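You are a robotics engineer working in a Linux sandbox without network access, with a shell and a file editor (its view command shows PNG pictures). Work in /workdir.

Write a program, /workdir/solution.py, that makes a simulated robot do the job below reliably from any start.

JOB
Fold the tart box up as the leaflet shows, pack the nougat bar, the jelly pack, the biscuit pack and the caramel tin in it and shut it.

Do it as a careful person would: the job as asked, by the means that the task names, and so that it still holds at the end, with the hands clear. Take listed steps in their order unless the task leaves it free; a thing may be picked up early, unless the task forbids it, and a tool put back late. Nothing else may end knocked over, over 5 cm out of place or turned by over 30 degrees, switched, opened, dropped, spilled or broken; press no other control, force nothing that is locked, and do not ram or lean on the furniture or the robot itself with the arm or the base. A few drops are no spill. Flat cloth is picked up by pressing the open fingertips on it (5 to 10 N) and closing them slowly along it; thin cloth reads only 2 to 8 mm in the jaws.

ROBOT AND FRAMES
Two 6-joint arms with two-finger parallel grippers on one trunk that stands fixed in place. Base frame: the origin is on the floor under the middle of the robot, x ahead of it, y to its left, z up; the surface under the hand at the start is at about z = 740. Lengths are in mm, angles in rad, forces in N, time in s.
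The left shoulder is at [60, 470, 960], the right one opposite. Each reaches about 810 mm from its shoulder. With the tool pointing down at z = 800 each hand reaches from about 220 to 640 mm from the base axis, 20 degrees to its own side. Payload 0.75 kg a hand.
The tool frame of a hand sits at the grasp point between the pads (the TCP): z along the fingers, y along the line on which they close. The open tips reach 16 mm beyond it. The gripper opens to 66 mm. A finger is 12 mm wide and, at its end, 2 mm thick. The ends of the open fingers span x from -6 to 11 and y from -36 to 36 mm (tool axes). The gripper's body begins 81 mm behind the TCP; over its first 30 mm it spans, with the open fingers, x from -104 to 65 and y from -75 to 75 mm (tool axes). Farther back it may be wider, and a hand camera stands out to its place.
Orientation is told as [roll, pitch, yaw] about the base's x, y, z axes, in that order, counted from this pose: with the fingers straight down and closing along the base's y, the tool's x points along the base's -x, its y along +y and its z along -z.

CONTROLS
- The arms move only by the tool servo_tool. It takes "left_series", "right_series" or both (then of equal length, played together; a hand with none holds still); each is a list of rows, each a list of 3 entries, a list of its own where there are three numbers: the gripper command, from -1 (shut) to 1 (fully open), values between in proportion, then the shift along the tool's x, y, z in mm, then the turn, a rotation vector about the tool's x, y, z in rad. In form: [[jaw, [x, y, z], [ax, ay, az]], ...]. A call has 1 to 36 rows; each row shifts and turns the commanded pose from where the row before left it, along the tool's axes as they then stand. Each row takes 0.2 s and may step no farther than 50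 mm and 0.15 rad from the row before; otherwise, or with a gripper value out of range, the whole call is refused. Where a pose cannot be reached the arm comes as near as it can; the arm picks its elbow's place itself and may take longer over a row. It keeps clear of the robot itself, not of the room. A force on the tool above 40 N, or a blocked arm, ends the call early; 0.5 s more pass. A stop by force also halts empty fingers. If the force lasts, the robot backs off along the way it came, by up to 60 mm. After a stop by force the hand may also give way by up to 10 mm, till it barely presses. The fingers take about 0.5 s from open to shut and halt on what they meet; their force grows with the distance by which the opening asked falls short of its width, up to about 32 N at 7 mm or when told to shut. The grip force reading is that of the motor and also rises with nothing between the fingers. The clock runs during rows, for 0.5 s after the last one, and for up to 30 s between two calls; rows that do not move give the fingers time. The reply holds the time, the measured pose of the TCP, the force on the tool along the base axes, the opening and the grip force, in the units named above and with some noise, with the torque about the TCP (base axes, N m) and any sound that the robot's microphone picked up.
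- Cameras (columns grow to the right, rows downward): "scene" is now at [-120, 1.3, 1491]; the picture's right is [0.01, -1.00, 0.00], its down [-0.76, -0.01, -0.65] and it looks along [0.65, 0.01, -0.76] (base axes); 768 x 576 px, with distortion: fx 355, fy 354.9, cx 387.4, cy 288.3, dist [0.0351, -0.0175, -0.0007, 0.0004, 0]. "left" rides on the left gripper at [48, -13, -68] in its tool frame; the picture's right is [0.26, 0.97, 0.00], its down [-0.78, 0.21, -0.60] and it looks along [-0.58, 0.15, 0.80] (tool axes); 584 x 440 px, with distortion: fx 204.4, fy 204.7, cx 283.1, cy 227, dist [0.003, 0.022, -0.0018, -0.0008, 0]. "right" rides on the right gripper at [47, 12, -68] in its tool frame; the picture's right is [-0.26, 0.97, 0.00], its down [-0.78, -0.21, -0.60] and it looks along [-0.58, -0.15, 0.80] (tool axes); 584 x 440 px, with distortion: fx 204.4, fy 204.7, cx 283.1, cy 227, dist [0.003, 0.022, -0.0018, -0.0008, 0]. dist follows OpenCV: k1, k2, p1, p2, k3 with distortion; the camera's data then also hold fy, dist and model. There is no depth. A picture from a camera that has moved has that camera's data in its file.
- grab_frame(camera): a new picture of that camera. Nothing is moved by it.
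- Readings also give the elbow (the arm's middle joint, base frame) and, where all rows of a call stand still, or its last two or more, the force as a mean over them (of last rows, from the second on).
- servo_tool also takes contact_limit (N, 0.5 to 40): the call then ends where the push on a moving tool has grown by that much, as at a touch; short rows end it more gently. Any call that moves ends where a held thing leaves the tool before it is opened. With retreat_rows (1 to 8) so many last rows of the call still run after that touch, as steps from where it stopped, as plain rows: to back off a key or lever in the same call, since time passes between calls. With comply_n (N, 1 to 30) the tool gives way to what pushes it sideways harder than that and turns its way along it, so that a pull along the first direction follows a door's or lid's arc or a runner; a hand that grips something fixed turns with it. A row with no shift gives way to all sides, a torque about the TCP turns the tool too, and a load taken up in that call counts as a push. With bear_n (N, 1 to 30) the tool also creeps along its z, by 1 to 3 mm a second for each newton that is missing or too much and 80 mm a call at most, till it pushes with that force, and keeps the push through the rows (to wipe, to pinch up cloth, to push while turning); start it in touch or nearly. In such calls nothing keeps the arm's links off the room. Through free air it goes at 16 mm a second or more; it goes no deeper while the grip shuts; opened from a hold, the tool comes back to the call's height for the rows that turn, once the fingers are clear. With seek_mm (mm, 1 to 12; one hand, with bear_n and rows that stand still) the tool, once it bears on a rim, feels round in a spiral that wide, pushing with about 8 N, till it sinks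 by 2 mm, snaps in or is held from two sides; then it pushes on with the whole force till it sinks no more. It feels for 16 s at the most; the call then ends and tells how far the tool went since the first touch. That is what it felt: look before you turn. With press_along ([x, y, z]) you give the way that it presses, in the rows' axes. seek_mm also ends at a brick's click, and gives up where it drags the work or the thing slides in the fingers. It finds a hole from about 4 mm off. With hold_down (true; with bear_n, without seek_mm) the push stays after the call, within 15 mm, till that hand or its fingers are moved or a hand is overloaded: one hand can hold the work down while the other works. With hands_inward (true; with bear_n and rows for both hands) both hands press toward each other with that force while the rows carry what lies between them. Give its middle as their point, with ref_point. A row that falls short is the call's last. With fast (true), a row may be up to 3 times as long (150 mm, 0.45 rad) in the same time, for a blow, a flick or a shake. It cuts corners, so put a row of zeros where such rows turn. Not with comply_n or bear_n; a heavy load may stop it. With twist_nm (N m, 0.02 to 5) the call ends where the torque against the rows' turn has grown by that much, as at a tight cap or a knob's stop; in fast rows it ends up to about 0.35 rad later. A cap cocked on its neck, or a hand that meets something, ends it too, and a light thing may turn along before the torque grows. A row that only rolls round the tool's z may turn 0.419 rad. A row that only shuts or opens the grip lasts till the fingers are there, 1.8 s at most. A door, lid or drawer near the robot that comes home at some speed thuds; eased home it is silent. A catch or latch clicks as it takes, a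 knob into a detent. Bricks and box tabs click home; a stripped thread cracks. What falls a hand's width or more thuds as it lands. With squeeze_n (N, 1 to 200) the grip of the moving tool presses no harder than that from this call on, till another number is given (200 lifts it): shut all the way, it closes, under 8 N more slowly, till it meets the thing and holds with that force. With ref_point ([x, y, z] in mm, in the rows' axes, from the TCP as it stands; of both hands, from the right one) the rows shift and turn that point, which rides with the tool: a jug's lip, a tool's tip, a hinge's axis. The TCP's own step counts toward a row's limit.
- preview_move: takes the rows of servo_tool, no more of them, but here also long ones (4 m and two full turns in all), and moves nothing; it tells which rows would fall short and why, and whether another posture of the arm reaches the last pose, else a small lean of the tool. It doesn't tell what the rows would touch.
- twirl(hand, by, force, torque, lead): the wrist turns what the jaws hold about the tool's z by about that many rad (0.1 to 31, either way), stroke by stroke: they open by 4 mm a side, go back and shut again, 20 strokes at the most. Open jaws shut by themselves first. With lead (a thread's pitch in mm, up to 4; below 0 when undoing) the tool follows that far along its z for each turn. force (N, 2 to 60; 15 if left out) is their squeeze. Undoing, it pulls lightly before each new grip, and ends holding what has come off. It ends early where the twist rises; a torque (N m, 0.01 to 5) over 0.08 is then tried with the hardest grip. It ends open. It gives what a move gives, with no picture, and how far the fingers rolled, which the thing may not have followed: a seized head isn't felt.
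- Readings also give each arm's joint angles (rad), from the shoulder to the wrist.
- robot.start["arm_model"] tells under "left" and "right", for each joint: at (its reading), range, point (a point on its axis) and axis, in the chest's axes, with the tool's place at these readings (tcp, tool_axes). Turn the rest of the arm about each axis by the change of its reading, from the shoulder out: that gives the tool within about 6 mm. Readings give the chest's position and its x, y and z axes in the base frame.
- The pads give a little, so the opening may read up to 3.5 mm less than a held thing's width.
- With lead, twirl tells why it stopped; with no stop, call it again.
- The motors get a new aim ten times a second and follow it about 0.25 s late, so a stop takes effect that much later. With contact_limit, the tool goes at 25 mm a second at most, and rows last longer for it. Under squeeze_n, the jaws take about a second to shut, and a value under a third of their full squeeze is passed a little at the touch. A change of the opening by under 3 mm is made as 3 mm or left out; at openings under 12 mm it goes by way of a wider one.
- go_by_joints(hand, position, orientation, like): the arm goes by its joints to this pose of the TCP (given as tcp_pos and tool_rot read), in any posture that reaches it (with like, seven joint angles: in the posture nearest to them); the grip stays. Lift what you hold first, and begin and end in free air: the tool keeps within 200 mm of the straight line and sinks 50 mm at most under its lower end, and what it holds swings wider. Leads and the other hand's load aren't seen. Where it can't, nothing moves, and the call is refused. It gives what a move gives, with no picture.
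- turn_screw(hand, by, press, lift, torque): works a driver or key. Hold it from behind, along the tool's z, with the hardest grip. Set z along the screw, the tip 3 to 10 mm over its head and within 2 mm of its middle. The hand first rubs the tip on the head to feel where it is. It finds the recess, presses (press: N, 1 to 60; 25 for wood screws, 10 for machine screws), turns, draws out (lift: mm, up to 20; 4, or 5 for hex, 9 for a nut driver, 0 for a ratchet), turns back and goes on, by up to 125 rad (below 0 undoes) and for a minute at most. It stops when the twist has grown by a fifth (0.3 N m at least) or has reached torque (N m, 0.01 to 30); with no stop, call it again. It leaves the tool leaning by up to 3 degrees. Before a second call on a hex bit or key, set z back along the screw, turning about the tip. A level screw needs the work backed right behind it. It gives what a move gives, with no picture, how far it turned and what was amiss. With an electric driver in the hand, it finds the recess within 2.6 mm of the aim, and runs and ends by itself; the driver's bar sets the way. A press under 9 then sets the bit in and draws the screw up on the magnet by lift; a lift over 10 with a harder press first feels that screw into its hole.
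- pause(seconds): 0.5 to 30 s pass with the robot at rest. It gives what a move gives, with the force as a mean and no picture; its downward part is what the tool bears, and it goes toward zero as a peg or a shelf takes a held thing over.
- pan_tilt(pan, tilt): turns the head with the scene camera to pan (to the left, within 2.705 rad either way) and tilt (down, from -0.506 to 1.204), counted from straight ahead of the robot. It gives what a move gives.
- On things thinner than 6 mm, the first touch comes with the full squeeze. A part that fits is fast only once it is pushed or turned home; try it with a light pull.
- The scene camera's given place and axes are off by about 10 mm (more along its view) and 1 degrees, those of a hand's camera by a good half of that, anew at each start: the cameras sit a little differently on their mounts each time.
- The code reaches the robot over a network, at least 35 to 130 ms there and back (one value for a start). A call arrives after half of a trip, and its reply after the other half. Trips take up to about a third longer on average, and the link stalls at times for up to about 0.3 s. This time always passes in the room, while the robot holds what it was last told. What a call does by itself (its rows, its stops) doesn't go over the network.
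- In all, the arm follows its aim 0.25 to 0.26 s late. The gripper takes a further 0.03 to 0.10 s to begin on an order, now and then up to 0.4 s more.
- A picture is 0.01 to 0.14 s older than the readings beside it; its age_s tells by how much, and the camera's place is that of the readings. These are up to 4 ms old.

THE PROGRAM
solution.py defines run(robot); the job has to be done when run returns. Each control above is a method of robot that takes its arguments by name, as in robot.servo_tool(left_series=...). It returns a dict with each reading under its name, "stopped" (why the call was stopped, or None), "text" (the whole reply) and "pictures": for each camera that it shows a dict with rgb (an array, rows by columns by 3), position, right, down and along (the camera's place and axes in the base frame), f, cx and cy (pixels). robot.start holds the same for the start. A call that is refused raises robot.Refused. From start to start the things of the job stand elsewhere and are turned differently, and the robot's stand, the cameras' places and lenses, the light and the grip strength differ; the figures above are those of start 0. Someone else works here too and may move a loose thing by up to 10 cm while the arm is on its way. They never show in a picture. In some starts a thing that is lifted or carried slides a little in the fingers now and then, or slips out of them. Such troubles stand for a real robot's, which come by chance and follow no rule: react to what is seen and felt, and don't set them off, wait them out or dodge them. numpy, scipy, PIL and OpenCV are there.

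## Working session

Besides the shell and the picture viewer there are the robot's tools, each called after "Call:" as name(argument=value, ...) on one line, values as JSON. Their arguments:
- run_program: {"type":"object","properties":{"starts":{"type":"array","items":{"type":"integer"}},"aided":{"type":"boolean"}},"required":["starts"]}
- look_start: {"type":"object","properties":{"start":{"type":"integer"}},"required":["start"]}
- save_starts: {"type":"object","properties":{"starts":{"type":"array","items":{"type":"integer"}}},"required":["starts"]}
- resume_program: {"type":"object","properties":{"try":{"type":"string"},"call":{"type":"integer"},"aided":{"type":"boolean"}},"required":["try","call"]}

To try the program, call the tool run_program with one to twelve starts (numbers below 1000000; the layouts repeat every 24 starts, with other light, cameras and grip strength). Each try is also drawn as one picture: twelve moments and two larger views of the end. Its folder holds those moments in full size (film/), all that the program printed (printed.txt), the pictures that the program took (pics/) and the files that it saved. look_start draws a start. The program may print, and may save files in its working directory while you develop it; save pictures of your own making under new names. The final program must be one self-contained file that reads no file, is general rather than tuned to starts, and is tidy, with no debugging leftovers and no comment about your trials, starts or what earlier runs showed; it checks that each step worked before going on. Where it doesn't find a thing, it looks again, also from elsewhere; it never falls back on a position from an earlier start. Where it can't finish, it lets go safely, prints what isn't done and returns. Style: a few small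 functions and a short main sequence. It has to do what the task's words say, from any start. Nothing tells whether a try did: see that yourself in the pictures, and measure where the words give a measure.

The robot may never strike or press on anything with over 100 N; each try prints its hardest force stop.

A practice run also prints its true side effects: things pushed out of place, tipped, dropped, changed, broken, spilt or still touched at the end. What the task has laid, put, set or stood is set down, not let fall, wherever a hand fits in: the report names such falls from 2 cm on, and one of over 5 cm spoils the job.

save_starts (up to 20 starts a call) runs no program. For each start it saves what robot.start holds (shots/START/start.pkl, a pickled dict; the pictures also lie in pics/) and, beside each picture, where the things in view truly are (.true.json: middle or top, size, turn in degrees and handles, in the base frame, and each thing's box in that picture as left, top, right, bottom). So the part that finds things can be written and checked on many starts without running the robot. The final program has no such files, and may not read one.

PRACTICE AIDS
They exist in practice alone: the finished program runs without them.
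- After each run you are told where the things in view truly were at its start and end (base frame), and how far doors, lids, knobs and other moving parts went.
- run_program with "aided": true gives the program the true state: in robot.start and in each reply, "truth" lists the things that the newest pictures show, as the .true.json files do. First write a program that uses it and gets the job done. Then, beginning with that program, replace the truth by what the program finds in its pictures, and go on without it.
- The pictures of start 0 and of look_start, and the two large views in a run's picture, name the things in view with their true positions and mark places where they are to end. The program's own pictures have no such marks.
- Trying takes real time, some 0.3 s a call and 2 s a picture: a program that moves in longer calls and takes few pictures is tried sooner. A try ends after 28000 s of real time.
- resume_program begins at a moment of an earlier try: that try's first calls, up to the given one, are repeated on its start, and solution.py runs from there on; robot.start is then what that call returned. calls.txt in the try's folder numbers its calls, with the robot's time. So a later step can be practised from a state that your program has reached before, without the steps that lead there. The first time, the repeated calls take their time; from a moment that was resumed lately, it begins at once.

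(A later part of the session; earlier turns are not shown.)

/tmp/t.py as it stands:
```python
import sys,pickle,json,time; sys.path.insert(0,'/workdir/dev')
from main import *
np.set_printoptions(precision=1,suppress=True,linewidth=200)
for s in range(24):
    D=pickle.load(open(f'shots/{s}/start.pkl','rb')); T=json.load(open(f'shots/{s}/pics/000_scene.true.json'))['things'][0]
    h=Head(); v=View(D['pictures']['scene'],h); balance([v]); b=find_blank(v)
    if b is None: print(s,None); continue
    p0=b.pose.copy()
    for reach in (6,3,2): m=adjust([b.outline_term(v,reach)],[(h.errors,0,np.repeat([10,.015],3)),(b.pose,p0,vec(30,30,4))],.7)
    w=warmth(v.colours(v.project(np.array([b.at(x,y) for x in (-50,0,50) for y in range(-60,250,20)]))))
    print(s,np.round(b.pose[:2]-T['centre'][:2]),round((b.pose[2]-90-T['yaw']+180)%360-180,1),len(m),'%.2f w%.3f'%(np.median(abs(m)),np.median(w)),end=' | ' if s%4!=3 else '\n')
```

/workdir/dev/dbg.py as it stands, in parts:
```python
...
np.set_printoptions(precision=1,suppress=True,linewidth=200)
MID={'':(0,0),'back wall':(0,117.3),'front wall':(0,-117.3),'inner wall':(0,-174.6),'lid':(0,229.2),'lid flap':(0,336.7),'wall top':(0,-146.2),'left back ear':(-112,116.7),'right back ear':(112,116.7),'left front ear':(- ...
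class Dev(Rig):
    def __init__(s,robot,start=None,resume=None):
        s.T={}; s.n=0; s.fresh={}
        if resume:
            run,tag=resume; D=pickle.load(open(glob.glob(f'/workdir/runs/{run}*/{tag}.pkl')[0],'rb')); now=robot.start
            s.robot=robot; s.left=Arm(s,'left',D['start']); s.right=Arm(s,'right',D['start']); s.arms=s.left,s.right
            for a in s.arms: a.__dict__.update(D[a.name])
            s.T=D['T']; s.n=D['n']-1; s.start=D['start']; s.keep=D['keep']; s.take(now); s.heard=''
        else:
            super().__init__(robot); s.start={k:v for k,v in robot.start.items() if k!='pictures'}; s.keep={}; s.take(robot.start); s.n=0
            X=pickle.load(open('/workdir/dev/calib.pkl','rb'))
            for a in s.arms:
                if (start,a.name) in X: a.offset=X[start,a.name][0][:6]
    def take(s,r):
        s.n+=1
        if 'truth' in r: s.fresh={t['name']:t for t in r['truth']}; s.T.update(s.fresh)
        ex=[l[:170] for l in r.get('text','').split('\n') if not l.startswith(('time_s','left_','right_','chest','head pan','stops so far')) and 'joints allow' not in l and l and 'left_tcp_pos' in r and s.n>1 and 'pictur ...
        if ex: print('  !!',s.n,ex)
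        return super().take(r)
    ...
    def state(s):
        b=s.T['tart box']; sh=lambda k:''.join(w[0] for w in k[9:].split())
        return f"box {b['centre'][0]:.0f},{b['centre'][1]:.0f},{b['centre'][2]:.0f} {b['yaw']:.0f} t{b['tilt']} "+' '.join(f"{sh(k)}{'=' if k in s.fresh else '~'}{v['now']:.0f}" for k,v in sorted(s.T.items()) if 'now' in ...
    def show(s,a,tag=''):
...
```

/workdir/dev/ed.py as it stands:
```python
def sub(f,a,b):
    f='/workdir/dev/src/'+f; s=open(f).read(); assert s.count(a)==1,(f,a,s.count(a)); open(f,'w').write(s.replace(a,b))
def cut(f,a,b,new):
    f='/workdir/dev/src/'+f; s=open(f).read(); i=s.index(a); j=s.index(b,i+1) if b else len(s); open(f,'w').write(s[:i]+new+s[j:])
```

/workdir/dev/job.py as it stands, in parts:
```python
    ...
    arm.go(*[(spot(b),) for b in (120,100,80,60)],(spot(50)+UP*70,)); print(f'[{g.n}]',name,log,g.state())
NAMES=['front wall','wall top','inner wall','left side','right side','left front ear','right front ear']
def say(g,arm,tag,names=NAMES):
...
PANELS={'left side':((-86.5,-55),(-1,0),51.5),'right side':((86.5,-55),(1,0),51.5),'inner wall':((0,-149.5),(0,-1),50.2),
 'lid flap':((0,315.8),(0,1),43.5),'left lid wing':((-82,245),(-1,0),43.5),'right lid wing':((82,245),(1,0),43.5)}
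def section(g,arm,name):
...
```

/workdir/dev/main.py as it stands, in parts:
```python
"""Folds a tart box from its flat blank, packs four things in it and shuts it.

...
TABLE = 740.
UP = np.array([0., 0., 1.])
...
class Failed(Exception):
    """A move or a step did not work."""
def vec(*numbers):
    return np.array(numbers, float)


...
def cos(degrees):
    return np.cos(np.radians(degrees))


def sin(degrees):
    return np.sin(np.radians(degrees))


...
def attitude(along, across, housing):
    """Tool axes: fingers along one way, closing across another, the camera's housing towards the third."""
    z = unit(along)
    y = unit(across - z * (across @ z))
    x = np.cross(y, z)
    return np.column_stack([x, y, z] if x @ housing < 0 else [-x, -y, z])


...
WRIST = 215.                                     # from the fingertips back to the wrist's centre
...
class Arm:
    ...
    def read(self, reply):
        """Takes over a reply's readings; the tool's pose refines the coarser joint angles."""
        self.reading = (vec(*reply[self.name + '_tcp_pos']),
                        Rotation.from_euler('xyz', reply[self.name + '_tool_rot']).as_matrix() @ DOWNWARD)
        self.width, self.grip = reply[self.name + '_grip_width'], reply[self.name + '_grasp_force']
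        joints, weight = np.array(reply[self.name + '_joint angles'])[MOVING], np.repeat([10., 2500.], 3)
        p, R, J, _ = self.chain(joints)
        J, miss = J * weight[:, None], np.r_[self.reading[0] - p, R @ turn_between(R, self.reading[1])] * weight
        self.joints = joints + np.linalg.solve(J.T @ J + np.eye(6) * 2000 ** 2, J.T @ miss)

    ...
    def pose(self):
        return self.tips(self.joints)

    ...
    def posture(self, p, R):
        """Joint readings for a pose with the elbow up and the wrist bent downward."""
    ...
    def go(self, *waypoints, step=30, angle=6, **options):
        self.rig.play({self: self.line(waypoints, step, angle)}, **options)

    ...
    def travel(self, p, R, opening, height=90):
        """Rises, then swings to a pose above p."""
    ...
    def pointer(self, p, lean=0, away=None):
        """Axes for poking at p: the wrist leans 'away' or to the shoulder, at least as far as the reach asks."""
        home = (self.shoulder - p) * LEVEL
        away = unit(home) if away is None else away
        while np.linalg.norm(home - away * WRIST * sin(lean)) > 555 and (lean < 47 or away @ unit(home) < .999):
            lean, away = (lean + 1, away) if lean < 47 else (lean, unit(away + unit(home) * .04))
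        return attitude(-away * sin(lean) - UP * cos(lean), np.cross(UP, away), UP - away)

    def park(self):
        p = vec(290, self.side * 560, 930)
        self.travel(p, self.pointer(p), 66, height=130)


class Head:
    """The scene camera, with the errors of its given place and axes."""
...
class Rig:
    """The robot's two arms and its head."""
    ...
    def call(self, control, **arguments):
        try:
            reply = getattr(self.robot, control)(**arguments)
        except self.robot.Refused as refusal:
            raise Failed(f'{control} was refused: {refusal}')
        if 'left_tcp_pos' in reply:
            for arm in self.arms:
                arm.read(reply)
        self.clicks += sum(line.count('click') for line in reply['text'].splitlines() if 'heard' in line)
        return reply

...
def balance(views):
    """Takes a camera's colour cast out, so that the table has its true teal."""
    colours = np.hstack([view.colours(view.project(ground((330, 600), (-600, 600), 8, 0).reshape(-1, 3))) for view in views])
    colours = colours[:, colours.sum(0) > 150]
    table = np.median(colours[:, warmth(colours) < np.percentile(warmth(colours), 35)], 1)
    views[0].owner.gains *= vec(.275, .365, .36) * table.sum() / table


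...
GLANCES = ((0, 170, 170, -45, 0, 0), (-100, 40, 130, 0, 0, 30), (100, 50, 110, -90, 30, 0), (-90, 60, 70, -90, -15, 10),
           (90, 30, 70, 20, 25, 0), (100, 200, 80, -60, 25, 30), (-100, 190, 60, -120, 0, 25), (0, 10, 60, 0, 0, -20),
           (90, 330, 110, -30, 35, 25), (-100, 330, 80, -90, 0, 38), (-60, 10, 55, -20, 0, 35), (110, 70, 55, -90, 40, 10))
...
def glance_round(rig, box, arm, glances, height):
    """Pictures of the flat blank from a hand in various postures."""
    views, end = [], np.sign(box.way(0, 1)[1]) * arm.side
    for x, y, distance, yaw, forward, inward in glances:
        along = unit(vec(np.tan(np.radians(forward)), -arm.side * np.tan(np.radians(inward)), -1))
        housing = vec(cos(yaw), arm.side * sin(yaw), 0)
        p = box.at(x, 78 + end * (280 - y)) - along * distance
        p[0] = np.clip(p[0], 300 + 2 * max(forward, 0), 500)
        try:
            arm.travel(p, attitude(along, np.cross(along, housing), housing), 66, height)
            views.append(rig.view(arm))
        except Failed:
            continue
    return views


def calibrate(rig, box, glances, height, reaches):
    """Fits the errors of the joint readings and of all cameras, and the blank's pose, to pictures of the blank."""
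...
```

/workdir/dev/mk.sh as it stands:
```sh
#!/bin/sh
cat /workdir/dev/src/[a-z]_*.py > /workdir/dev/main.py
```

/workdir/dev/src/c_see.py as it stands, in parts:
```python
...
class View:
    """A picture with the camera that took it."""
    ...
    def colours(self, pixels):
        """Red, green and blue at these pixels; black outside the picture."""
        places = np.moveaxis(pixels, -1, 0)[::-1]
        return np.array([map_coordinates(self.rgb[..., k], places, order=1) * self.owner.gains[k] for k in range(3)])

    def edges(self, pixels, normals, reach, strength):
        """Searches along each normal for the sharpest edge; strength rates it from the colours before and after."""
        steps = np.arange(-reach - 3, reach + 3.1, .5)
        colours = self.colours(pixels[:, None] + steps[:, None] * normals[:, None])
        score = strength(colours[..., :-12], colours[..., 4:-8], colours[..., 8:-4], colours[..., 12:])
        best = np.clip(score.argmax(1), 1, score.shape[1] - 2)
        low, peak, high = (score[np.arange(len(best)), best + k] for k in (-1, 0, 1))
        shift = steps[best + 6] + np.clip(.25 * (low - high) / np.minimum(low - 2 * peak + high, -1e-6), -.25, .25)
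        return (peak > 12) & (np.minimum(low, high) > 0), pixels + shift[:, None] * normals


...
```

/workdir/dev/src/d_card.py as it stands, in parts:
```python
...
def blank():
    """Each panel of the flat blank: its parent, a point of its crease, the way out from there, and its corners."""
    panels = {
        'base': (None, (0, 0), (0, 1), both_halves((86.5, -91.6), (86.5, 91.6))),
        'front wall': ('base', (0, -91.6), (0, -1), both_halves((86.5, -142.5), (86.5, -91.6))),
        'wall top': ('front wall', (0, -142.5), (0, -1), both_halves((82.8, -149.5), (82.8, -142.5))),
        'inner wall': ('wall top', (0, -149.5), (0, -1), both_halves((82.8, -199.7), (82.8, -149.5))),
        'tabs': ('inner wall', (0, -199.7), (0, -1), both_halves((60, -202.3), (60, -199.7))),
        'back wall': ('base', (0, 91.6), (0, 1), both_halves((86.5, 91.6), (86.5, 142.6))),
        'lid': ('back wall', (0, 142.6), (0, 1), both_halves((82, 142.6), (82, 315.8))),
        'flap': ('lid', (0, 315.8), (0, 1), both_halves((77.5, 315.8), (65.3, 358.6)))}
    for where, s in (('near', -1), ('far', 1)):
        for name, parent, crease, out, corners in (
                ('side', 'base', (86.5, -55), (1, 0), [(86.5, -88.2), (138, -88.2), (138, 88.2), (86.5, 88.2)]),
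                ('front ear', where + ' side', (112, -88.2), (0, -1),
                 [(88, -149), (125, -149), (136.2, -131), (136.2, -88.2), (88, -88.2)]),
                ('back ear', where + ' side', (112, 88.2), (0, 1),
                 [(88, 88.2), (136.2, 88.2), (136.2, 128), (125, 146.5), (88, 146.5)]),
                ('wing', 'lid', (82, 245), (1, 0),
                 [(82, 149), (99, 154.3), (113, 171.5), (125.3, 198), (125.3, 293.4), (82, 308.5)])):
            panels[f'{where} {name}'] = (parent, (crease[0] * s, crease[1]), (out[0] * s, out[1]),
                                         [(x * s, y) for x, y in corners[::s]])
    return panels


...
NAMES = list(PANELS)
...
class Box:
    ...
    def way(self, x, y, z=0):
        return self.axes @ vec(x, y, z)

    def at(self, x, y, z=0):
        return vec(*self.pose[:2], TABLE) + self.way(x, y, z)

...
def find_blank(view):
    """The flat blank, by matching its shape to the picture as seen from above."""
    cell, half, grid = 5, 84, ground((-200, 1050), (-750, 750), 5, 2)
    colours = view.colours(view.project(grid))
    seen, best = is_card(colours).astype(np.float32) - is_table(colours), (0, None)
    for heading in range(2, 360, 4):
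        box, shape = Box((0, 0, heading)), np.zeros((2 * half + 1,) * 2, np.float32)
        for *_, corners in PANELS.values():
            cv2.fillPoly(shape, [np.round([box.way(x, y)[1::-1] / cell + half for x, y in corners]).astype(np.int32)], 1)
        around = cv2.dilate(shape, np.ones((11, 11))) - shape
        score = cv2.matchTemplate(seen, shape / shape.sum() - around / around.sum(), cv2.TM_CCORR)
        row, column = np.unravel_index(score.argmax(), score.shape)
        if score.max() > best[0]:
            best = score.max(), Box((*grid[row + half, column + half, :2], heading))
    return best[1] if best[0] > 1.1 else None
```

```bash
cd /workdir; sed -i 's/best\[0\] > 1.1/best[0] > .95/' dev/src/d_card.py; cat > dev/src/z_main.py <<'E'
# ---------------------------------------------------------------- the job

def survey(rig):
    """Parks the arms, aims the head at the table and finds the blank."""
    for arm in rig.arms:
        arm.park()
    for pan, tilt in ((0, .95), (.2, .85), (-.2, 1.05)):
        rig.call('pan_tilt', pan=pan, tilt=tilt)
        view = rig.view(rig.head)
        balance([view])
        box = find_blank(view)
        if box:
            return box
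    raise Failed('the blank was not found')
E
dev/mk.sh; python3 /tmp/t.py | head -2; cat > dev/hook.py <<'E'
"""Development only: truth, logging and resume points around main.py."""
import sys,pickle,glob,os,time,traceback; sys.path.insert(0,'/workdir/dev')
import main
from main import *
np.set_printoptions(precision=1,suppress=True,linewidth=220)
MID={'':(0,0),'back wall':(0,117.3),'front wall':(0,-117.3),'inner wall':(0,-174.6),'lid':(0,229.2),'lid flap':(0,336.7),'wall top':(0,-146.2),'left back ear':(-112,116.7),'right back ear':(112,116.7),'left front ear':(-112.1,-117.5),'right front ear':(112.1,-117.5),'left lid wing':(-101.9,232.7),'right lid wing':(101.9,232.7),'left side':(-112.2,0),'right side':(112.2,0)}
class G: T={}; fresh={}; n=0; t=0; out=None; views=[]
def log(*a):
    if G.out is None: G.out=open('log.txt','w',buffering=1)
    print(f'[{G.n} {G.t:.0f}s]',*a,file=G.out)
def true_pose(T=None,fresh=None):
    T=T or G.T; fresh=fresh or G.fresh; b=T['tart box']; a=[];w=[]
    for k,m in MID.items():
        t=fresh.get(('tart box '+k).strip())
        if t and (not k or t['centre'][2]<743 and all(abs(T.get('tart box '+j,{}).get('now',0))<3 for j in MID if j and (j==k or (j[-4:]=='side' and k.endswith('ear') and j[0]==k[0])))): a.append(m); w.append(t['centre'][:2])
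    a=np.array(a,float);w=np.array(w)
    if len(a)<3: return vec(*b['centre'][:2],b['yaw']+90)
    a0=a-a.mean(0); b0=w-w.mean(0); yaw=np.degrees(np.arctan2((a0[:,0]*b0[:,1]-a0[:,1]*b0[:,0]).sum(),(a0*b0).sum()))
    return vec(*(w.mean(0)-np.array([[cos(yaw),-sin(yaw)],[sin(yaw),cos(yaw)]])@a.mean(0)),yaw+90)
def tname(box,name):
    near,far=('left','right') if box.way(0,1)[1]>0 else ('right','left')
    return 'tart box '+name.replace('near',near).replace('far',far).replace('wing','lid wing').replace('flap','lid flap')
def true_angles(box,T=None): return np.array([(T or G.T).get(tname(box,n),{}).get('now',0.) for n in NAMES])
def off(box): d=box.pose-true_pose(); d[2]=(d[2]+180)%360-180; return d
def state(box):
    b=G.T.get('tart box'); sh=lambda k:''.join(w[0] for w in k.split()) if ' ' in k else k
    if not b: return ''
    return f"box {b['centre'][0]:.0f},{b['centre'][1]:.0f},{b['centre'][2]:.0f} {b['yaw']:.0f} t{b['tilt']} "+' '.join(f"{sh(n)}{'=' if tname(box,n) in G.fresh else '~'}{a:.0f}" for n,a in zip(NAMES,true_angles(box)) if abs(a)>.9)
_call=Rig.call
def call(s,control,**a):
    G.n+=1; r=_call(s,control,**a); G.t=r.get('time_s',G.t); G.reply=r
    if 'truth' in r: G.fresh={t['name']:t for t in r['truth']}; G.T.update(G.fresh)
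    ex=[l[:170] for l in r.get('text','').split('\n') if not l.startswith(('time_s','left_','right_','chest','head pan','stops so far')) and 'joints allow' not in l and l and 'left_tcp_pos' in r and 'picture' not in l]
    if ex: log('  !!',ex)
    return r
Rig.call=call
def save(tag,rig,*things):
    robot,rig.robot=rig.robot,None
    pickle.dump((rig,things,G.T,G.n),open(tag+'.pkl','wb')); rig.robot=robot; log('SAVED',tag)
def load(robot,tag,*runs):
    """Finds the saved state that belongs to this resumed start."""
    for run in runs:
        for f in glob.glob(f'/workdir/runs/{run}*/{tag}.pkl'):
            rig,things,T,n=pickle.load(open(f,'rb'))
            if all(np.linalg.norm(a.reading[0]-robot.start[a.name+'_tcp_pos'])<1.5 for a in rig.arms):
                rig.robot=robot; G.T,G.n=T,n; G.fresh=dict(T); return (rig,*things)
    raise Exception('no saved state')
E
cat > solution.py <<'E'
import sys; sys.path.insert(0,'/workdir/dev')
from hook import *
_fit=main.fit_errors; K=[]
def fit(rig,box,views,scene,reaches):
    for v in [scene]+[v for a in views for v in views[a]]: v.rgb=v.rgb.astype(np.float16)
    save(f'cal{len(K)}',rig,box,views,scene,true_pose()); K.append(1)
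    for v in [scene]+[v for a in views for v in views[a]]: v.rgb=v.rgb.astype(np.float32)
    t=time.time(); m=_fit(rig,box,views,scene,reaches); log('fit',len(m),'%.2f'%np.median(abs(m)),[len(v) for v in views.values()],'off',off(box),'%.0fs'%(time.time()-t),*[np.r_[np.degrees(a.errors[:6]),a.errors[6:9]] for a in rig.arms])
main.fit_errors=fit
def run(robot):
    rig=Rig(robot); box=survey(rig); log('scene',off(box))
    calibrate(rig,box,GLANCES[:6],110,(80,50,30,15,6,3))
    calibrate(rig,box,GLANCES,50,(15,6,3,3))
    for arm in rig.arms:
        end=np.sign(box.way(0,1)[1])*arm.side
        for x,y,lean in ((-60,100,0),(60,130,35)):
            p=box.at(x,78+end*(280-y),3); R=arm.pointer(p,lean); arm.travel(p,R,0,50); arm.go((p+UP*12,),(p+UP*8,)); out=[]
            for z in (6,4,2,0,-2,-4,-6):
                arm.go((p+UP*z,)); out.append(arm.pose[0][2]-743)
            log(arm.name,lean,np.array(out))
        arm.park()
E
```

```text
0 [  8. -20.] -1.1 210 0.15 w0.059 | 1 [-5.  4.] 1.2 171 0.13 w0.025 | 2 [12. -6.] 0.1 49 0.27 w-0.014 | 3 [-3. 10.] -0.1 241 0.11 w0.078
4 [22. -4.] 0.4 219 0.11 w0.084 | 5 [ -3. -38.] -1.2 264 0.20 w0.041 | 6 [-4.  8.] 0.2 246 0.15 w0.048 | 7 [-11.  -8.] -0.9 134 0.25 w0.017
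```

Call:
run_program(starts=[0,2,5,17], aided=true)

```text
start 0: the program crashed; ended at 108 s after 56 calls; force stops 0; side effects: none; picture: runs/081_start0/film.png
truly, at the start (base frame, mm): tart box middle [458.0, 90.0, 741.0], turned 4.0 degrees; nougat bar middle [407.0, 524.0, 749.0], turned -177.0 degrees; tart box inside top [458.0, 92.0, 743.0], turned 4.0 degrees; jelly pack middle [594.0, 523.0, 749.0], turned -63.0 degrees; biscuit pack middle [632.0, -351.0, 749.0], turned 68.0 degrees; caramel tin middle [473.0, -312.0, 749.0], turned 2.0 degrees; tart box left back ear middle [339.0, 199.0, 741.0], turned to 0.0 degrees (shut 90.0, open 0.0); tart box left lid wing middle [341.0, 315.0, 741.0], turned to 0.0 degrees (shut 90.0, open 0.0); tart box back wall middle [450.0, 207.0, 741.0], turned to -0.0 degrees (shut 90.0, open 0.0); tart box lid middle [443.0, 319.0, 741.0], turned to 0.0 degrees (shut 90.0, open 0.0); tart box left front ear middle [354.0, -35.0, 741.0], turned to -0.0 degrees (shut 90.0, open 0.0); tart box inner wall middle [470.0, -84.0, 741.0], turned to 0.0 degrees (shut 90.0, open 0.0); tart box wall top middle [468.0, -56.0, 741.0], turned to -0.0 degrees (shut 90.0, open 0.0); tart box front wall middle [466.0, -27.0, 741.0], turned to -0.0 degrees (shut 90.0, open 0.0); tart box left side middle [346.0, 82.0, 741.0], turned to 0.0 degrees (shut 90.0, open 0.0); tart box lid flap middle [435.0, 426.0, 741.0], turned to 0.0 degrees (shut 90.0, open 0.0)
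truly, at the end (base frame, mm): tart box middle [458.0, 90.0, 741.0], turned 4.0 degrees; nougat bar middle [407.0, 524.0, 749.0], turned -177.0 degrees; tart box inside top [458.0, 92.0, 743.0], turned 4.0 degrees; biscuit pack middle [632.0, -351.0, 749.0], turned 68.0 degrees; caramel tin middle [473.0, -312.0, 749.0], turned 2.0 degrees; tart box lid flap middle [435.0, 426.0, 741.0], turned to 0.0 degrees (shut 90.0, open 0.0); tart box right lid wing middle [544.0, 329.0, 741.0], turned to 0.0 degrees (shut 90.0, open 0.0); tart box lid middle [443.0, 319.0, 741.0], turned to 0.0 degrees (shut 90.0, open 0.0); tart box left lid wing middle [341.0, 315.0, 741.0], turned to 0.0 degrees (shut 90.0, open 0.0); tart box back wall middle [450.0, 207.0, 741.0], turned to -0.0 degrees (shut 90.0, open 0.0); tart box right back ear middle [562.0, 214.0, 741.0], turned to 0.0 degrees (shut 90.0, open 0.0); tart box left back ear middle [339.0, 199.0, 741.0], turned to 0.0 degrees (shut 90.0, open 0.0); tart box right side middle [570.0, 98.0, 741.0], turned to 0.0 degrees (shut 90.0, open 0.0); tart box left side middle [346.0, 82.0, 741.0], turned to 0.0 degrees (shut 90.0, open 0.0); tart box front wall middle [466.0, -27.0, 741.0], turned to -0.0 degrees (shut 90.0, open 0.0); tart box right front ear middle [578.0, -20.0, 741.0], turned to -0.0 degrees (shut 90.0, open 0.0)
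truly, parts that move: tart box left back ear turns from 90 (shut) to 0 (open) degrees: 0 at the start, 0 to 0 on the way, 0 at the end; tart box left lid wing turns from 90 (shut) to 0 (open) degrees: 0 at the start, 0 to 0 on the way, 0 at the end; tart box back wall turns from 90 (shut) to 0 (open) degrees: -0 at the start, -0 to -0 on the way, -0 at the end; tart box lid turns from 90 (shut) to 0 (open) degrees: 0 at the start, 0 to 0 on the way, 0 at the end; tart box left front ear turns from 90 (shut) to 0 (open) degrees: -0 at the start, -0 to -0 on the way, -0 at the end; tart box inner wall turns from 90 (shut) to 0 (open) degrees: 0 at the start, 0 to 0 on the way, 0 at the end; tart box wall top turns from 90 (shut) to 0 (open) degrees: -0 at the start, -0 to -0 on the way, -0 at the end; tart box front wall turns from 90 (shut) to 0 (open) degrees: -0 at the start, -0 to -0 on the way, -0 at the end
Traceback (most recent call last):
  File "solution.py", line 13, in run
    calibrate(rig,box,GLANCES,50,(15,6,3,3))
    ~~~~~~~~~^^^^^^^^^^^^^^^^^^^^^^^^^^^^^^^
  File "/workdir/dev/main.py", line 585, in calibrate
    arm.park()
    ~~~~~~~~^^
  File "/workdir/dev/main.py", line 234, in park
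    self.travel(p, self.pointer(p), 66, height=130)
    ~~~~~~~~~~~^^^^^^^^^^^^^^^^^^^^^^^^^^^^^^^^^^^^
  File "/workdir/dev/main.py", line 216, in travel
    self.rise(height)
    ~~~~~~~~~^^^^^^^^
  File "/workdir/dev/main.py", line 212, in rise
    self.go((None, None, None, NO_LOAD), (vec(*p[:2], TABLE + height),))
    ~~~~~~~^^^^^^^^^^^^^^^^^^^^^^^^^^^^^^^^^^^^^^^^^^^^^^^^^^^^^^^^^^^^^
  File "/workdir/dev/main.py", line 207, in go
    self.rig.play({self: self.line(waypoints, step, angle)}, **options)
    ~~~~~~~~~~~~~^^^^^^^^^^^^^^^^^^^^^^^^^^^^^^^^^^^^^^^^^^^^^^^^^^^^^^
  File "/workdir/dev/main.py", line 280, in play
    raise Failed(reply['stopped'] or 'a pose was out of reach')
main.Failed: a pose was out of reach

start 2: the program crashed; ended at 12 s after 8 calls; force stops 0; side effects: none; picture: runs/081_start2/film.png
truly, at the start (base frame, mm): tart box middle [452.0, 146.0, 741.0], turned 163.0 degrees; nougat bar middle [346.0, 442.0, 749.0], turned -114.0 degrees; tart box inside top [451.0, 144.0, 743.0], turned 163.0 degrees; jelly pack middle [517.0, 403.0, 749.0], turned 106.0 degrees; biscuit pack middle [440.0, -291.0, 749.0], turned -106.0 degrees; caramel tin middle [543.0, -436.0, 749.0], turned 107.0 degrees; tart box lid middle [386.0, -74.0, 741.0], turned to 0.0 degrees (shut 90.0, open 0.0); tart box right lid wing middle [287.0, -47.0, 741.0], turned to 0.0 degrees (shut 90.0, open 0.0); tart box lid flap middle [355.0, -176.0, 741.0], turned to 0.0 degrees (shut 90.0, open 0.0); tart box wall top middle [494.0, 286.0, 741.0], turned to -0.0 degrees (shut 90.0, open 0.0); tart box inner wall middle [502.0, 313.0, 741.0], turned to 0.0 degrees (shut 90.0, open 0.0); tart box front wall middle [485.0, 258.0, 741.0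], turned to -0.0 degrees (shut 90.0, open 0.0); tart box right front ear middle [378.0, 291.0, 741.0], turned to -0.0 degrees (shut 90.0, open 0.0); tart box left lid wing middle [482.0, -106.0, 741.0], turned to 0.0 degrees (shut 90.0, open 0.0); tart box back wall middle [418.0, 34.0, 741.0], turned to -0.0 degrees (shut 90.0, open 0.0); tart box right back ear middle [311.0, 66.0, 741.0], turned to 0.0 degrees (shut 90.0, open 0.0)
truly, at the end (base frame, mm): tart box middle [452.0, 146.0, 741.0], turned 163.0 degrees; nougat bar middle [346.0, 442.0, 749.0], turned -114.0 degrees; tart box inside top [451.0, 144.0, 743.0], turned 163.0 degrees; jelly pack middle [517.0, 403.0, 749.0], turned 106.0 degrees; biscuit pack middle [440.0, -291.0, 749.0], turned -106.0 degrees; caramel tin middle [543.0, -436.0, 749.0], turned 107.0 degrees; tart box right front ear middle [378.0, 291.0, 741.0], turned to -0.0 degrees (shut 90.0, open 0.0); tart box inner wall middle [502.0, 313.0, 741.0], turned to 0.0 degrees (shut 90.0, open 0.0); tart box wall top middle [494.0, 286.0, 741.0], turned to -0.0 degrees (shut 90.0, open 0.0); tart box front wall middle [485.0, 258.0, 741.0], turned to -0.0 degrees (shut 90.0, open 0.0); tart box lid flap middle [355.0, -176.0, 741.0], turned to 0.0 degrees (shut 90.0, open 0.0); tart box right side middle [344.0, 178.0, 741.0], turned to 0.0 degrees (shut 90.0, open 0.0)
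truly, parts that move: tart box lid turns from 90 (shut) to 0 (open) degrees: 0 at the start, 0 to 0 on the way, 0 at the end; tart box right lid wing turns from 90 (shut) to 0 (open) degrees: 0 at the start, 0 to 0 on the way, 0 at the end; tart box lid flap turns from 90 (shut) to 0 (open) degrees: 0 at the start, 0 to 0 on the way, 0 at the end; tart box wall top turns from 90 (shut) to 0 (open) degrees: -0 at the start, -0 to -0 on the way, -0 at the end; tart box inner wall turns from 90 (shut) to 0 (open) degrees: 0 at the start, 0 to 0 on the way, 0 at the end; tart box front wall turns from 90 (shut) to 0 (open) degrees: -0 at the start, -0 to -0 on the way, -0 at the end; tart box right front ear turns from 90 (shut) to 0 (open) degrees: -0 at the start, -0 to -0 on the way, -0 at the end; tart box left lid wing turns from 90 (shut) to 0 (open) degrees: 0 at the start, 0 to 0 on the way, 0 at the end
Traceback (most recent call last):
  File "solution.py", line 11, in run
    rig=Rig(robot); box=survey(rig); log('scene',off(box))
                        ~~~~~~^^^^^
  File "/workdir/dev/main.py", line 617, in survey
    raise Failed('the blank was not found')
main.Failed: the blank was not found

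start 5: the program ran to its end; ended at 217 s after 124 calls; force stops 0; side effects: none; picture: runs/081_start5/film.png
truly, at the start (base frame, mm): tart box middle [444.0, 1.0, 741.0], turned -166.0 degrees; nougat bar middle [320.0, 274.0, 749.0], turned -121.0 degrees; tart box inside top [444.0, 0.0, 743.0], turned -166.0 degrees; jelly pack middle [499.0, 262.0, 749.0], turned 6.0 degrees; biscuit pack middle [505.0, -462.0, 749.0], turned -2.0 degrees; caramel tin middle [343.0, -436.0, 749.0], turned 125.0 degrees; tart box right front ear middle [306.0, 88.0, 741.0], turned to -0.0 degrees (shut 90.0, open 0.0); tart box front wall middle [415.0, 115.0, 741.0], turned to -0.0 degrees (shut 90.0, open 0.0); tart box wall top middle [408.0, 143.0, 741.0], turned to -0.0 degrees (shut 90.0, open 0.0); tart box right side middle [335.0, -26.0, 741.0], turned to 0.0 degrees (shut 90.0, open 0.0); tart box inner wall middle [401.0, 171.0, 741.0], turned to 0.0 degrees (shut 90.0, open 0.0); tart box left front ear middle [524.0, 142.0, 741.0], turned to -0.0 degrees (shut 90.0, open 0.0); tart box right lid wing middle [401.0, -249.0, 741.0], turned to 0.0 degrees (shut 90.0, open 0.0); tart box right back ear middle [363.0, -139.0, 741.0], turned to 0.0 degrees (shut 90.0, open 0.0); tart box left side middle [552.0, 28.0, 741.0], turned to 0.0 degrees (shut 90.0, open 0.0); tart box back wall middle [472.0, -113.0, 741.0], turned to -0.0 degrees (shut 90.0, open 0.0)
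truly, at the end (base frame, mm): tart box middle [445.0, 3.0, 742.0], turned -166.0 degrees; nougat bar middle [320.0, 274.0, 749.0], turned -121.0 degrees; tart box inside top [445.0, 1.0, 743.0], turned -166.0 degrees; jelly pack middle [499.0, 262.0, 749.0], turned 6.0 degrees; biscuit pack middle [505.0, -462.0, 749.0], turned -2.0 degrees; caramel tin middle [343.0, -436.0, 749.0], turned 125.0 degrees; tart box right lid wing middle [404.0, -248.0, 742.0], turned to 0.0 degrees (shut 90.0, open 0.0); tart box lid flap middle [529.0, -323.0, 742.0], turned to 0.0 degrees (shut 90.0, open 0.0); tart box lid middle [502.0, -219.0, 741.0], turned to 0.0 degrees (shut 90.0, open 0.0)
truly, parts that move: tart box right front ear turns from 90 (shut) to 0 (open) degrees: -0 at the start, -0 to -0 on the way, 0 at the end; tart box front wall turns from 90 (shut) to 0 (open) degrees: -0 at the start, -0 to -0 on the way, 0 at the end; tart box wall top turns from 90 (shut) to 0 (open) degrees: -0 at the start, -0 to -0 on the way, 0 at the end; tart box right side turns from 90 (shut) to 0 (open) degrees: 0 at the start, 0 to 0 on the way, 0 at the end; tart box inner wall turns from 90 (shut) to 0 (open) degrees: 0 at the start, 0 to 0 on the way, 0 at the end; tart box left front ear turns from 90 (shut) to 0 (open) degrees: -0 at the start, -0 to -0 on the way, 0 at the end; tart box right lid wing turns from 90 (shut) to 0 (open) degrees: 0 at the start, 0 to 0 on the way, 0 at the end; tart box right back ear turns from 90 (shut) to 0 (open) degrees: 0 at the start, 0 to 0 on the way, 0 at the end

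start 17: the program ran to its end; ended at 230 s after 128 calls; force stops 0; side effects: none; picture: runs/081_start17/film.png
truly, at the start (base frame, mm): tart box middle [436.0, 80.0, 741.0], turned 152.0 degrees; nougat bar middle [411.0, 443.0, 749.0], turned 115.0 degrees; tart box inside top [435.0, 78.0, 743.0], turned 152.0 degrees; jelly pack middle [498.0, 456.0, 749.0], turned -27.0 degrees; biscuit pack middle [439.0, -395.0, 749.0], turned -100.0 degrees; caramel tin middle [547.0, -472.0, 749.0], turned 115.0 degrees; tart box right lid wing middle [237.0, -79.0, 741.0], turned to 0.0 degrees (shut 90.0, open 0.0); tart box lid middle [329.0, -123.0, 741.0], turned to 0.0 degrees (shut 90.0, open 0.0); tart box right side middle [336.0, 132.0, 741.0], turned to 0.0 degrees (shut 90.0, open 0.0); tart box right back ear middle [282.0, 29.0, 741.0], turned to 0.0 degrees (shut 90.0, open 0.0); tart box lid flap middle [279.0, -218.0, 741.0], turned to 0.0 degrees (shut 90.0, open 0.0); tart box back wall middle [381.0, -24.0, 741.0], turned to -0.0 degrees (shut 90.0, open 0.0); tart box left lid wing middle [418.0, -173.0, 741.0], turned to 0.0 degrees (shut 90.0, open 0.0); tart box right front ear middle [391.0, 236.0, 741.0], turned to -0.0 degrees (shut 90.0, open 0.0); tart box left back ear middle [481.0, -75.0, 741.0], turned to 0.0 degrees (shut 90.0, open 0.0); tart box front wall middle [490.0, 184.0, 741.0], turned to -0.0 degrees (shut 90.0, open 0.0)
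truly, at the end (base frame, mm): tart box middle [441.0, 83.0, 742.0], turned 152.0 degrees; nougat bar middle [411.0, 443.0, 749.0], turned 115.0 degrees; tart box inside top [441.0, 81.0, 743.0], turned 152.0 degrees; jelly pack middle [498.0, 456.0, 749.0], turned -27.0 degrees; biscuit pack middle [439.0, -395.0, 749.0], turned -100.0 degrees; caramel tin middle [547.0, -472.0, 749.0], turned 115.0 degrees; tart box lid flap middle [284.0, -215.0, 742.0], turned to 0.1 degrees (shut 90.0, open 0.0); tart box right front ear middle [397.0, 239.0, 742.0], turned to 0.0 degrees (shut 90.0, open 0.0)
truly, parts that move: tart box right lid wing turns from 90 (shut) to 0 (open) degrees: 0 at the start, 0 to 0 on the way, 0 at the end; tart box lid turns from 90 (shut) to 0 (open) degrees: 0 at the start, 0 to 0 on the way, 0 at the end; tart box right side turns from 90 (shut) to 0 (open) degrees: 0 at the start, 0 to 0 on the way, 0 at the end; tart box right back ear turns from 90 (shut) to 0 (open) degrees: 0 at the start, 0 to 0 on the way, 0 at the end; tart box lid flap turns from 90 (shut) to 0 (open) degrees: 0 at the start, 0 to 0.1 on the way, 0.1 at the end; tart box back wall turns from 90 (shut) to 0 (open) degrees: -0 at the start, -0 to -0 on the way, -0 at the end; tart box left lid wing turns from 90 (shut) to 0 (open) degrees: 0 at the start, 0 to 0 on the way, 0 at the end; tart box right front ear turns from 90 (shut) to 0 (open) degrees: -0 at the start, -0 to -0 on the way, 0 at the end
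```

```bash
cd /workdir; for s in 0 5 17; do echo "# $s"; cut -c1-330 runs/081_start$s/log.txt; done; rm -f view/a.png; python3 - <<'E'
import cv2,glob,numpy as np
cv2.imwrite('view/a.png',np.hstack([cv2.imread(sorted(glob.glob(f'runs/081_start{s}/pics/*scene.png'))[1]) for s in (2,17)]))
E
```

```text
# 0
[4 9s] scene [ -8.3 -30.    0.1]
[31 59s] SAVED cal0
[31 59s] fit 1703 0.24 [6, 5] off [-1.8 -0.9  0.1] 2s [-1.5 -0.3  0.4  4.4  0.1 -0.   4.7  3.8 -5.4] [ 0.4  0.   0.1 -1.3  0.1 -2.8 -3.8  1.8  0.1]
[56 108s]   !! ["left hand out of reach, approached as far as the arm can: row 4 (row 4: the arm can't take that pose from this posture; short by 15.0 mm and 0.017 rad)"]
# 5
[4 9s] scene [ -8.9 -46.4  -1.9]
[31 60s] SAVED cal0
[31 60s] fit 1926 0.19 [5, 6] off [-0.1 -5.  -0.5] 2s [-0.2 -0.4  0.3  2.5 -1.7  0.9  3.5 -1.1 -2. ] [-0.3  0.3 -0.1 -1.   1.4 -0.4 -0.2  1.6  6.2]
[82 163s] SAVED cal1
[82 163s] fit 3056 0.25 [11, 12] off [ 0.4 -7.2 -0.7] 2s [-0.  -0.2  0.   2.5 -1.7  0.9  3.3 -1.2 -1.6] [-0.5  0.1  0.2 -1.1  1.4 -0.6 -0.4  1.9  6. ]
[91 177s] left 0 [8.3 6.6 4.4 1.6 0.8 0.8 0.8]
[101 186s] left 35 [7.2 5.8 4.5 3.8 3.9 3.8 3.8]
[112 202s] right 0 [ 4.7  4.4 -0.1 -0.5 -0.5 -0.5 -0.5]
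[122 212s] right 35 [6.8 6.9 2.3 2.1 2.1 2.  1.8]
# 17
[4 11s] scene [-5.7 -0.1 -0.3]
[33 67s] SAVED cal0
[33 67s] fit 1496 0.30 [6, 6] off [ 5.  -6.8 -0.6] 2s [-1.4  0.2 -0.5  5.3 -1.7  1.3  1.4  1.9  3.8] [ -0.5   0.4   0.   -1.2   0.    2.7 -14.3  -1.8   7.3]
[86 175s] SAVED cal1
[86 175s] fit 2417 0.36 [12, 12] off [ 2.3 -6.9 -0.6] 3s [-1.3 -0.3  0.3  5.3 -2.   1.4  1.4  2.1  3.6] [ -0.3   0.    0.4  -1.2  -0.1   2.7 -14.5  -1.8   7.5]
[95 188s] left 0 [5.6 4.7 3.6 0.7 0.7 0.6 0.7]
[105 198s] left 35 [6.  3.4 3.3 3.4 3.2 3.2 3.3]
[116 214s] right 0 [6.5 3.8 2.2 0.5 0.6 0.5 0.5]
[126 224s] right 35 [6.2 3.5 2.7 2.7 2.4 2.7 2.5]
```

View /workdir/view/a.png

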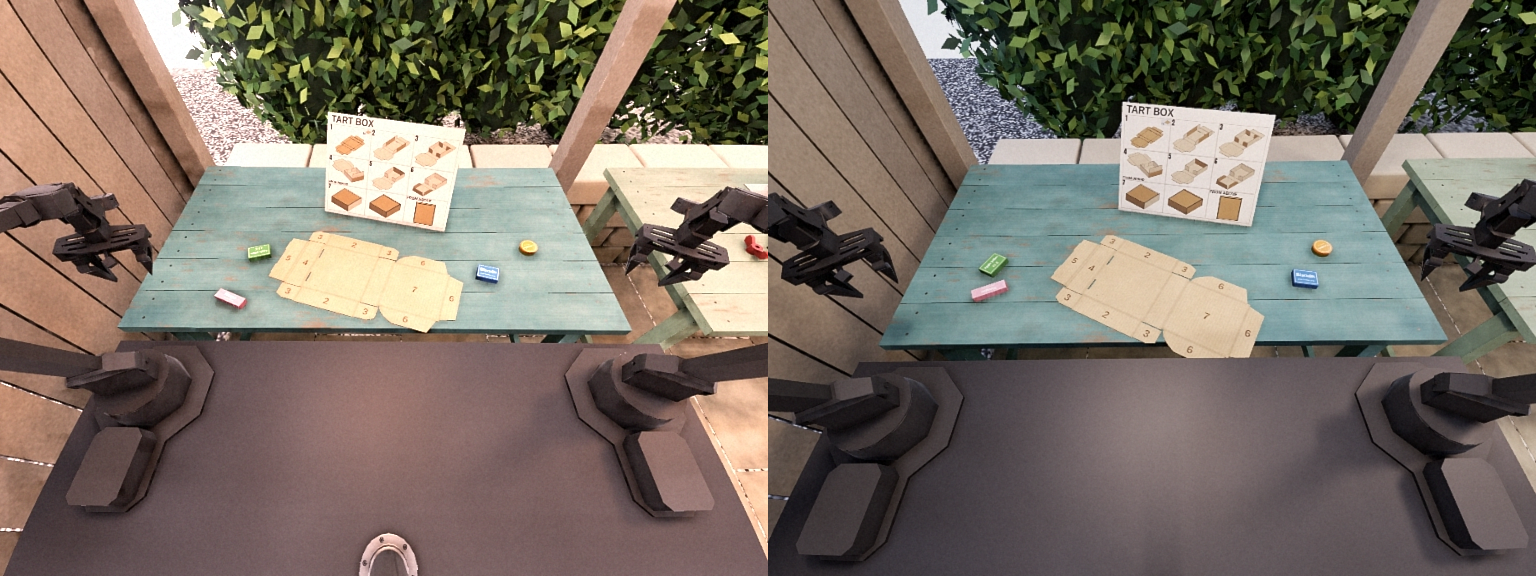

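```bash
cd /workdir/dev; python3 - <<'E'
from ed import *
cut('c_see.py','        places = np.moveaxis','\n    def edges','''        places, gains = np.moveaxis(pixels, -1, 0)[::-1], self.owner.gains
        red, green, blue = (map_coordinates(self.rgb[..., k], places, order=1) * gains[k] for k in range(3))
        clipped = np.clip((red / gains[0] - 235) / 15, 0, 1)
        return np.array([red + clipped * np.maximum(1.14 * green - red, 0), green, blue])
''')
sub('b_arm.py','''        p = vec(290, self.side * 560, 930)
        self.travel(p, self.pointer(p), 66, height=130)''','''        p = vec(290, self.side * 520, 930)
        self.travel(p, self.pointer(p), 66)''')
sub('e_cal.py','''        try:
            arm.travel(p, attitude(along, np.cross(along, housing), housing), 66, height)
            views.append(rig.view(arm))
''','''        p[2], R = max(p[2], TABLE + height), attitude(along, np.cross(along, housing), housing)
        try:
            if arm.posture(p, R)[4] > .45 and np.linalg.norm(p - along * WRIST - arm.shoulder) < 575:
                arm.travel(p, R, 66, height)
                views.append(rig.view(arm))
''')
E
./mk.sh; cd ..; python3 /tmp/t.py | head -2; rm -f view/a.png; cat > /tmp/t2.py <<'E'
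import sys,pickle,json,time; sys.path.insert(0,'/workdir/dev')
from main import *
np.set_printoptions(precision=2,suppress=True,linewidth=200)
N=['nougat bar','jelly pack','biscuit pack','caramel tin']; tiles=[]; H={n:[] for n in N+['card','table']}
for s in range(24):
    D=pickle.load(open(f'shots/{s}/start.pkl','rb')); col=[]
    for cam in ('scene','left','right'):
        h=Head(); v=View(D['pictures'][cam],h); balance([v]); T={t['name']:t for t in json.load(open(f'shots/{s}/pics/000_{cam}.true.json'))['things']}
        for n in N if cam=='scene' else N[:2] if cam=='left' else N[2:]:
            if n in T:
                l,t,r,b=T[n]['box']; c=vec((l+r)/2,(t+b)/2); w=max(r-l,b-t)*.9+6
                g=np.stack(np.meshgrid(np.linspace(-w,w,64),np.linspace(-w,w,64)),-1)+c; col.append(np.moveaxis(v.colours(g),0,-1))
            else: col.append(np.zeros((64,64,3)))
    tiles.append(np.vstack(col))
cv2.imwrite('view/a.png',np.clip(np.hstack(tiles),0,255)[...,::-1])
E
python3 /tmp/t2.py
```

```text
0 [  8. -20.] -1.1 210 0.15 w0.061 | 1 [1. 5.] 1.0 191 0.28 w0.058 | 2 [24. -6.] -0.0 227 0.15 w0.062 | 3 [-3. 10.] -0.1 241 0.11 w0.078
4 [22. -4.] 0.4 219 0.11 w0.084 | 5 [ -3. -38.] -1.2 264 0.20 w0.041 | 6 [-4.  8.] 0.2 246 0.15 w0.048 | 7 [ -6. -10.] -1.0 178 0.24 w0.059Traceback (most recent call last):
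  File "/tmp/t2.py", line 11, in <module>
    l,t,r,b=T[n]['box']; c=vec((l+r)/2,(t+b)/2); w=max(r-l,b-t)*.9+6
            ~~~~^^^^^^^
KeyError: 'box'
```

View /workdir/view/a.png

```text
The path /workdir/view/a.png does not exist. Please provide a valid path.
```

```bash
cd /workdir; sed -i "s/if n in T:/if 'box' in T.get(n,{}):/" /tmp/t2.py; python3 /tmp/t2.py
```

```text
[ WARN:0@0.651] global loadsave.cpp:1063 imwrite_ Unsupported depth image for selected encoder is fallbacked to CV_8U.
```

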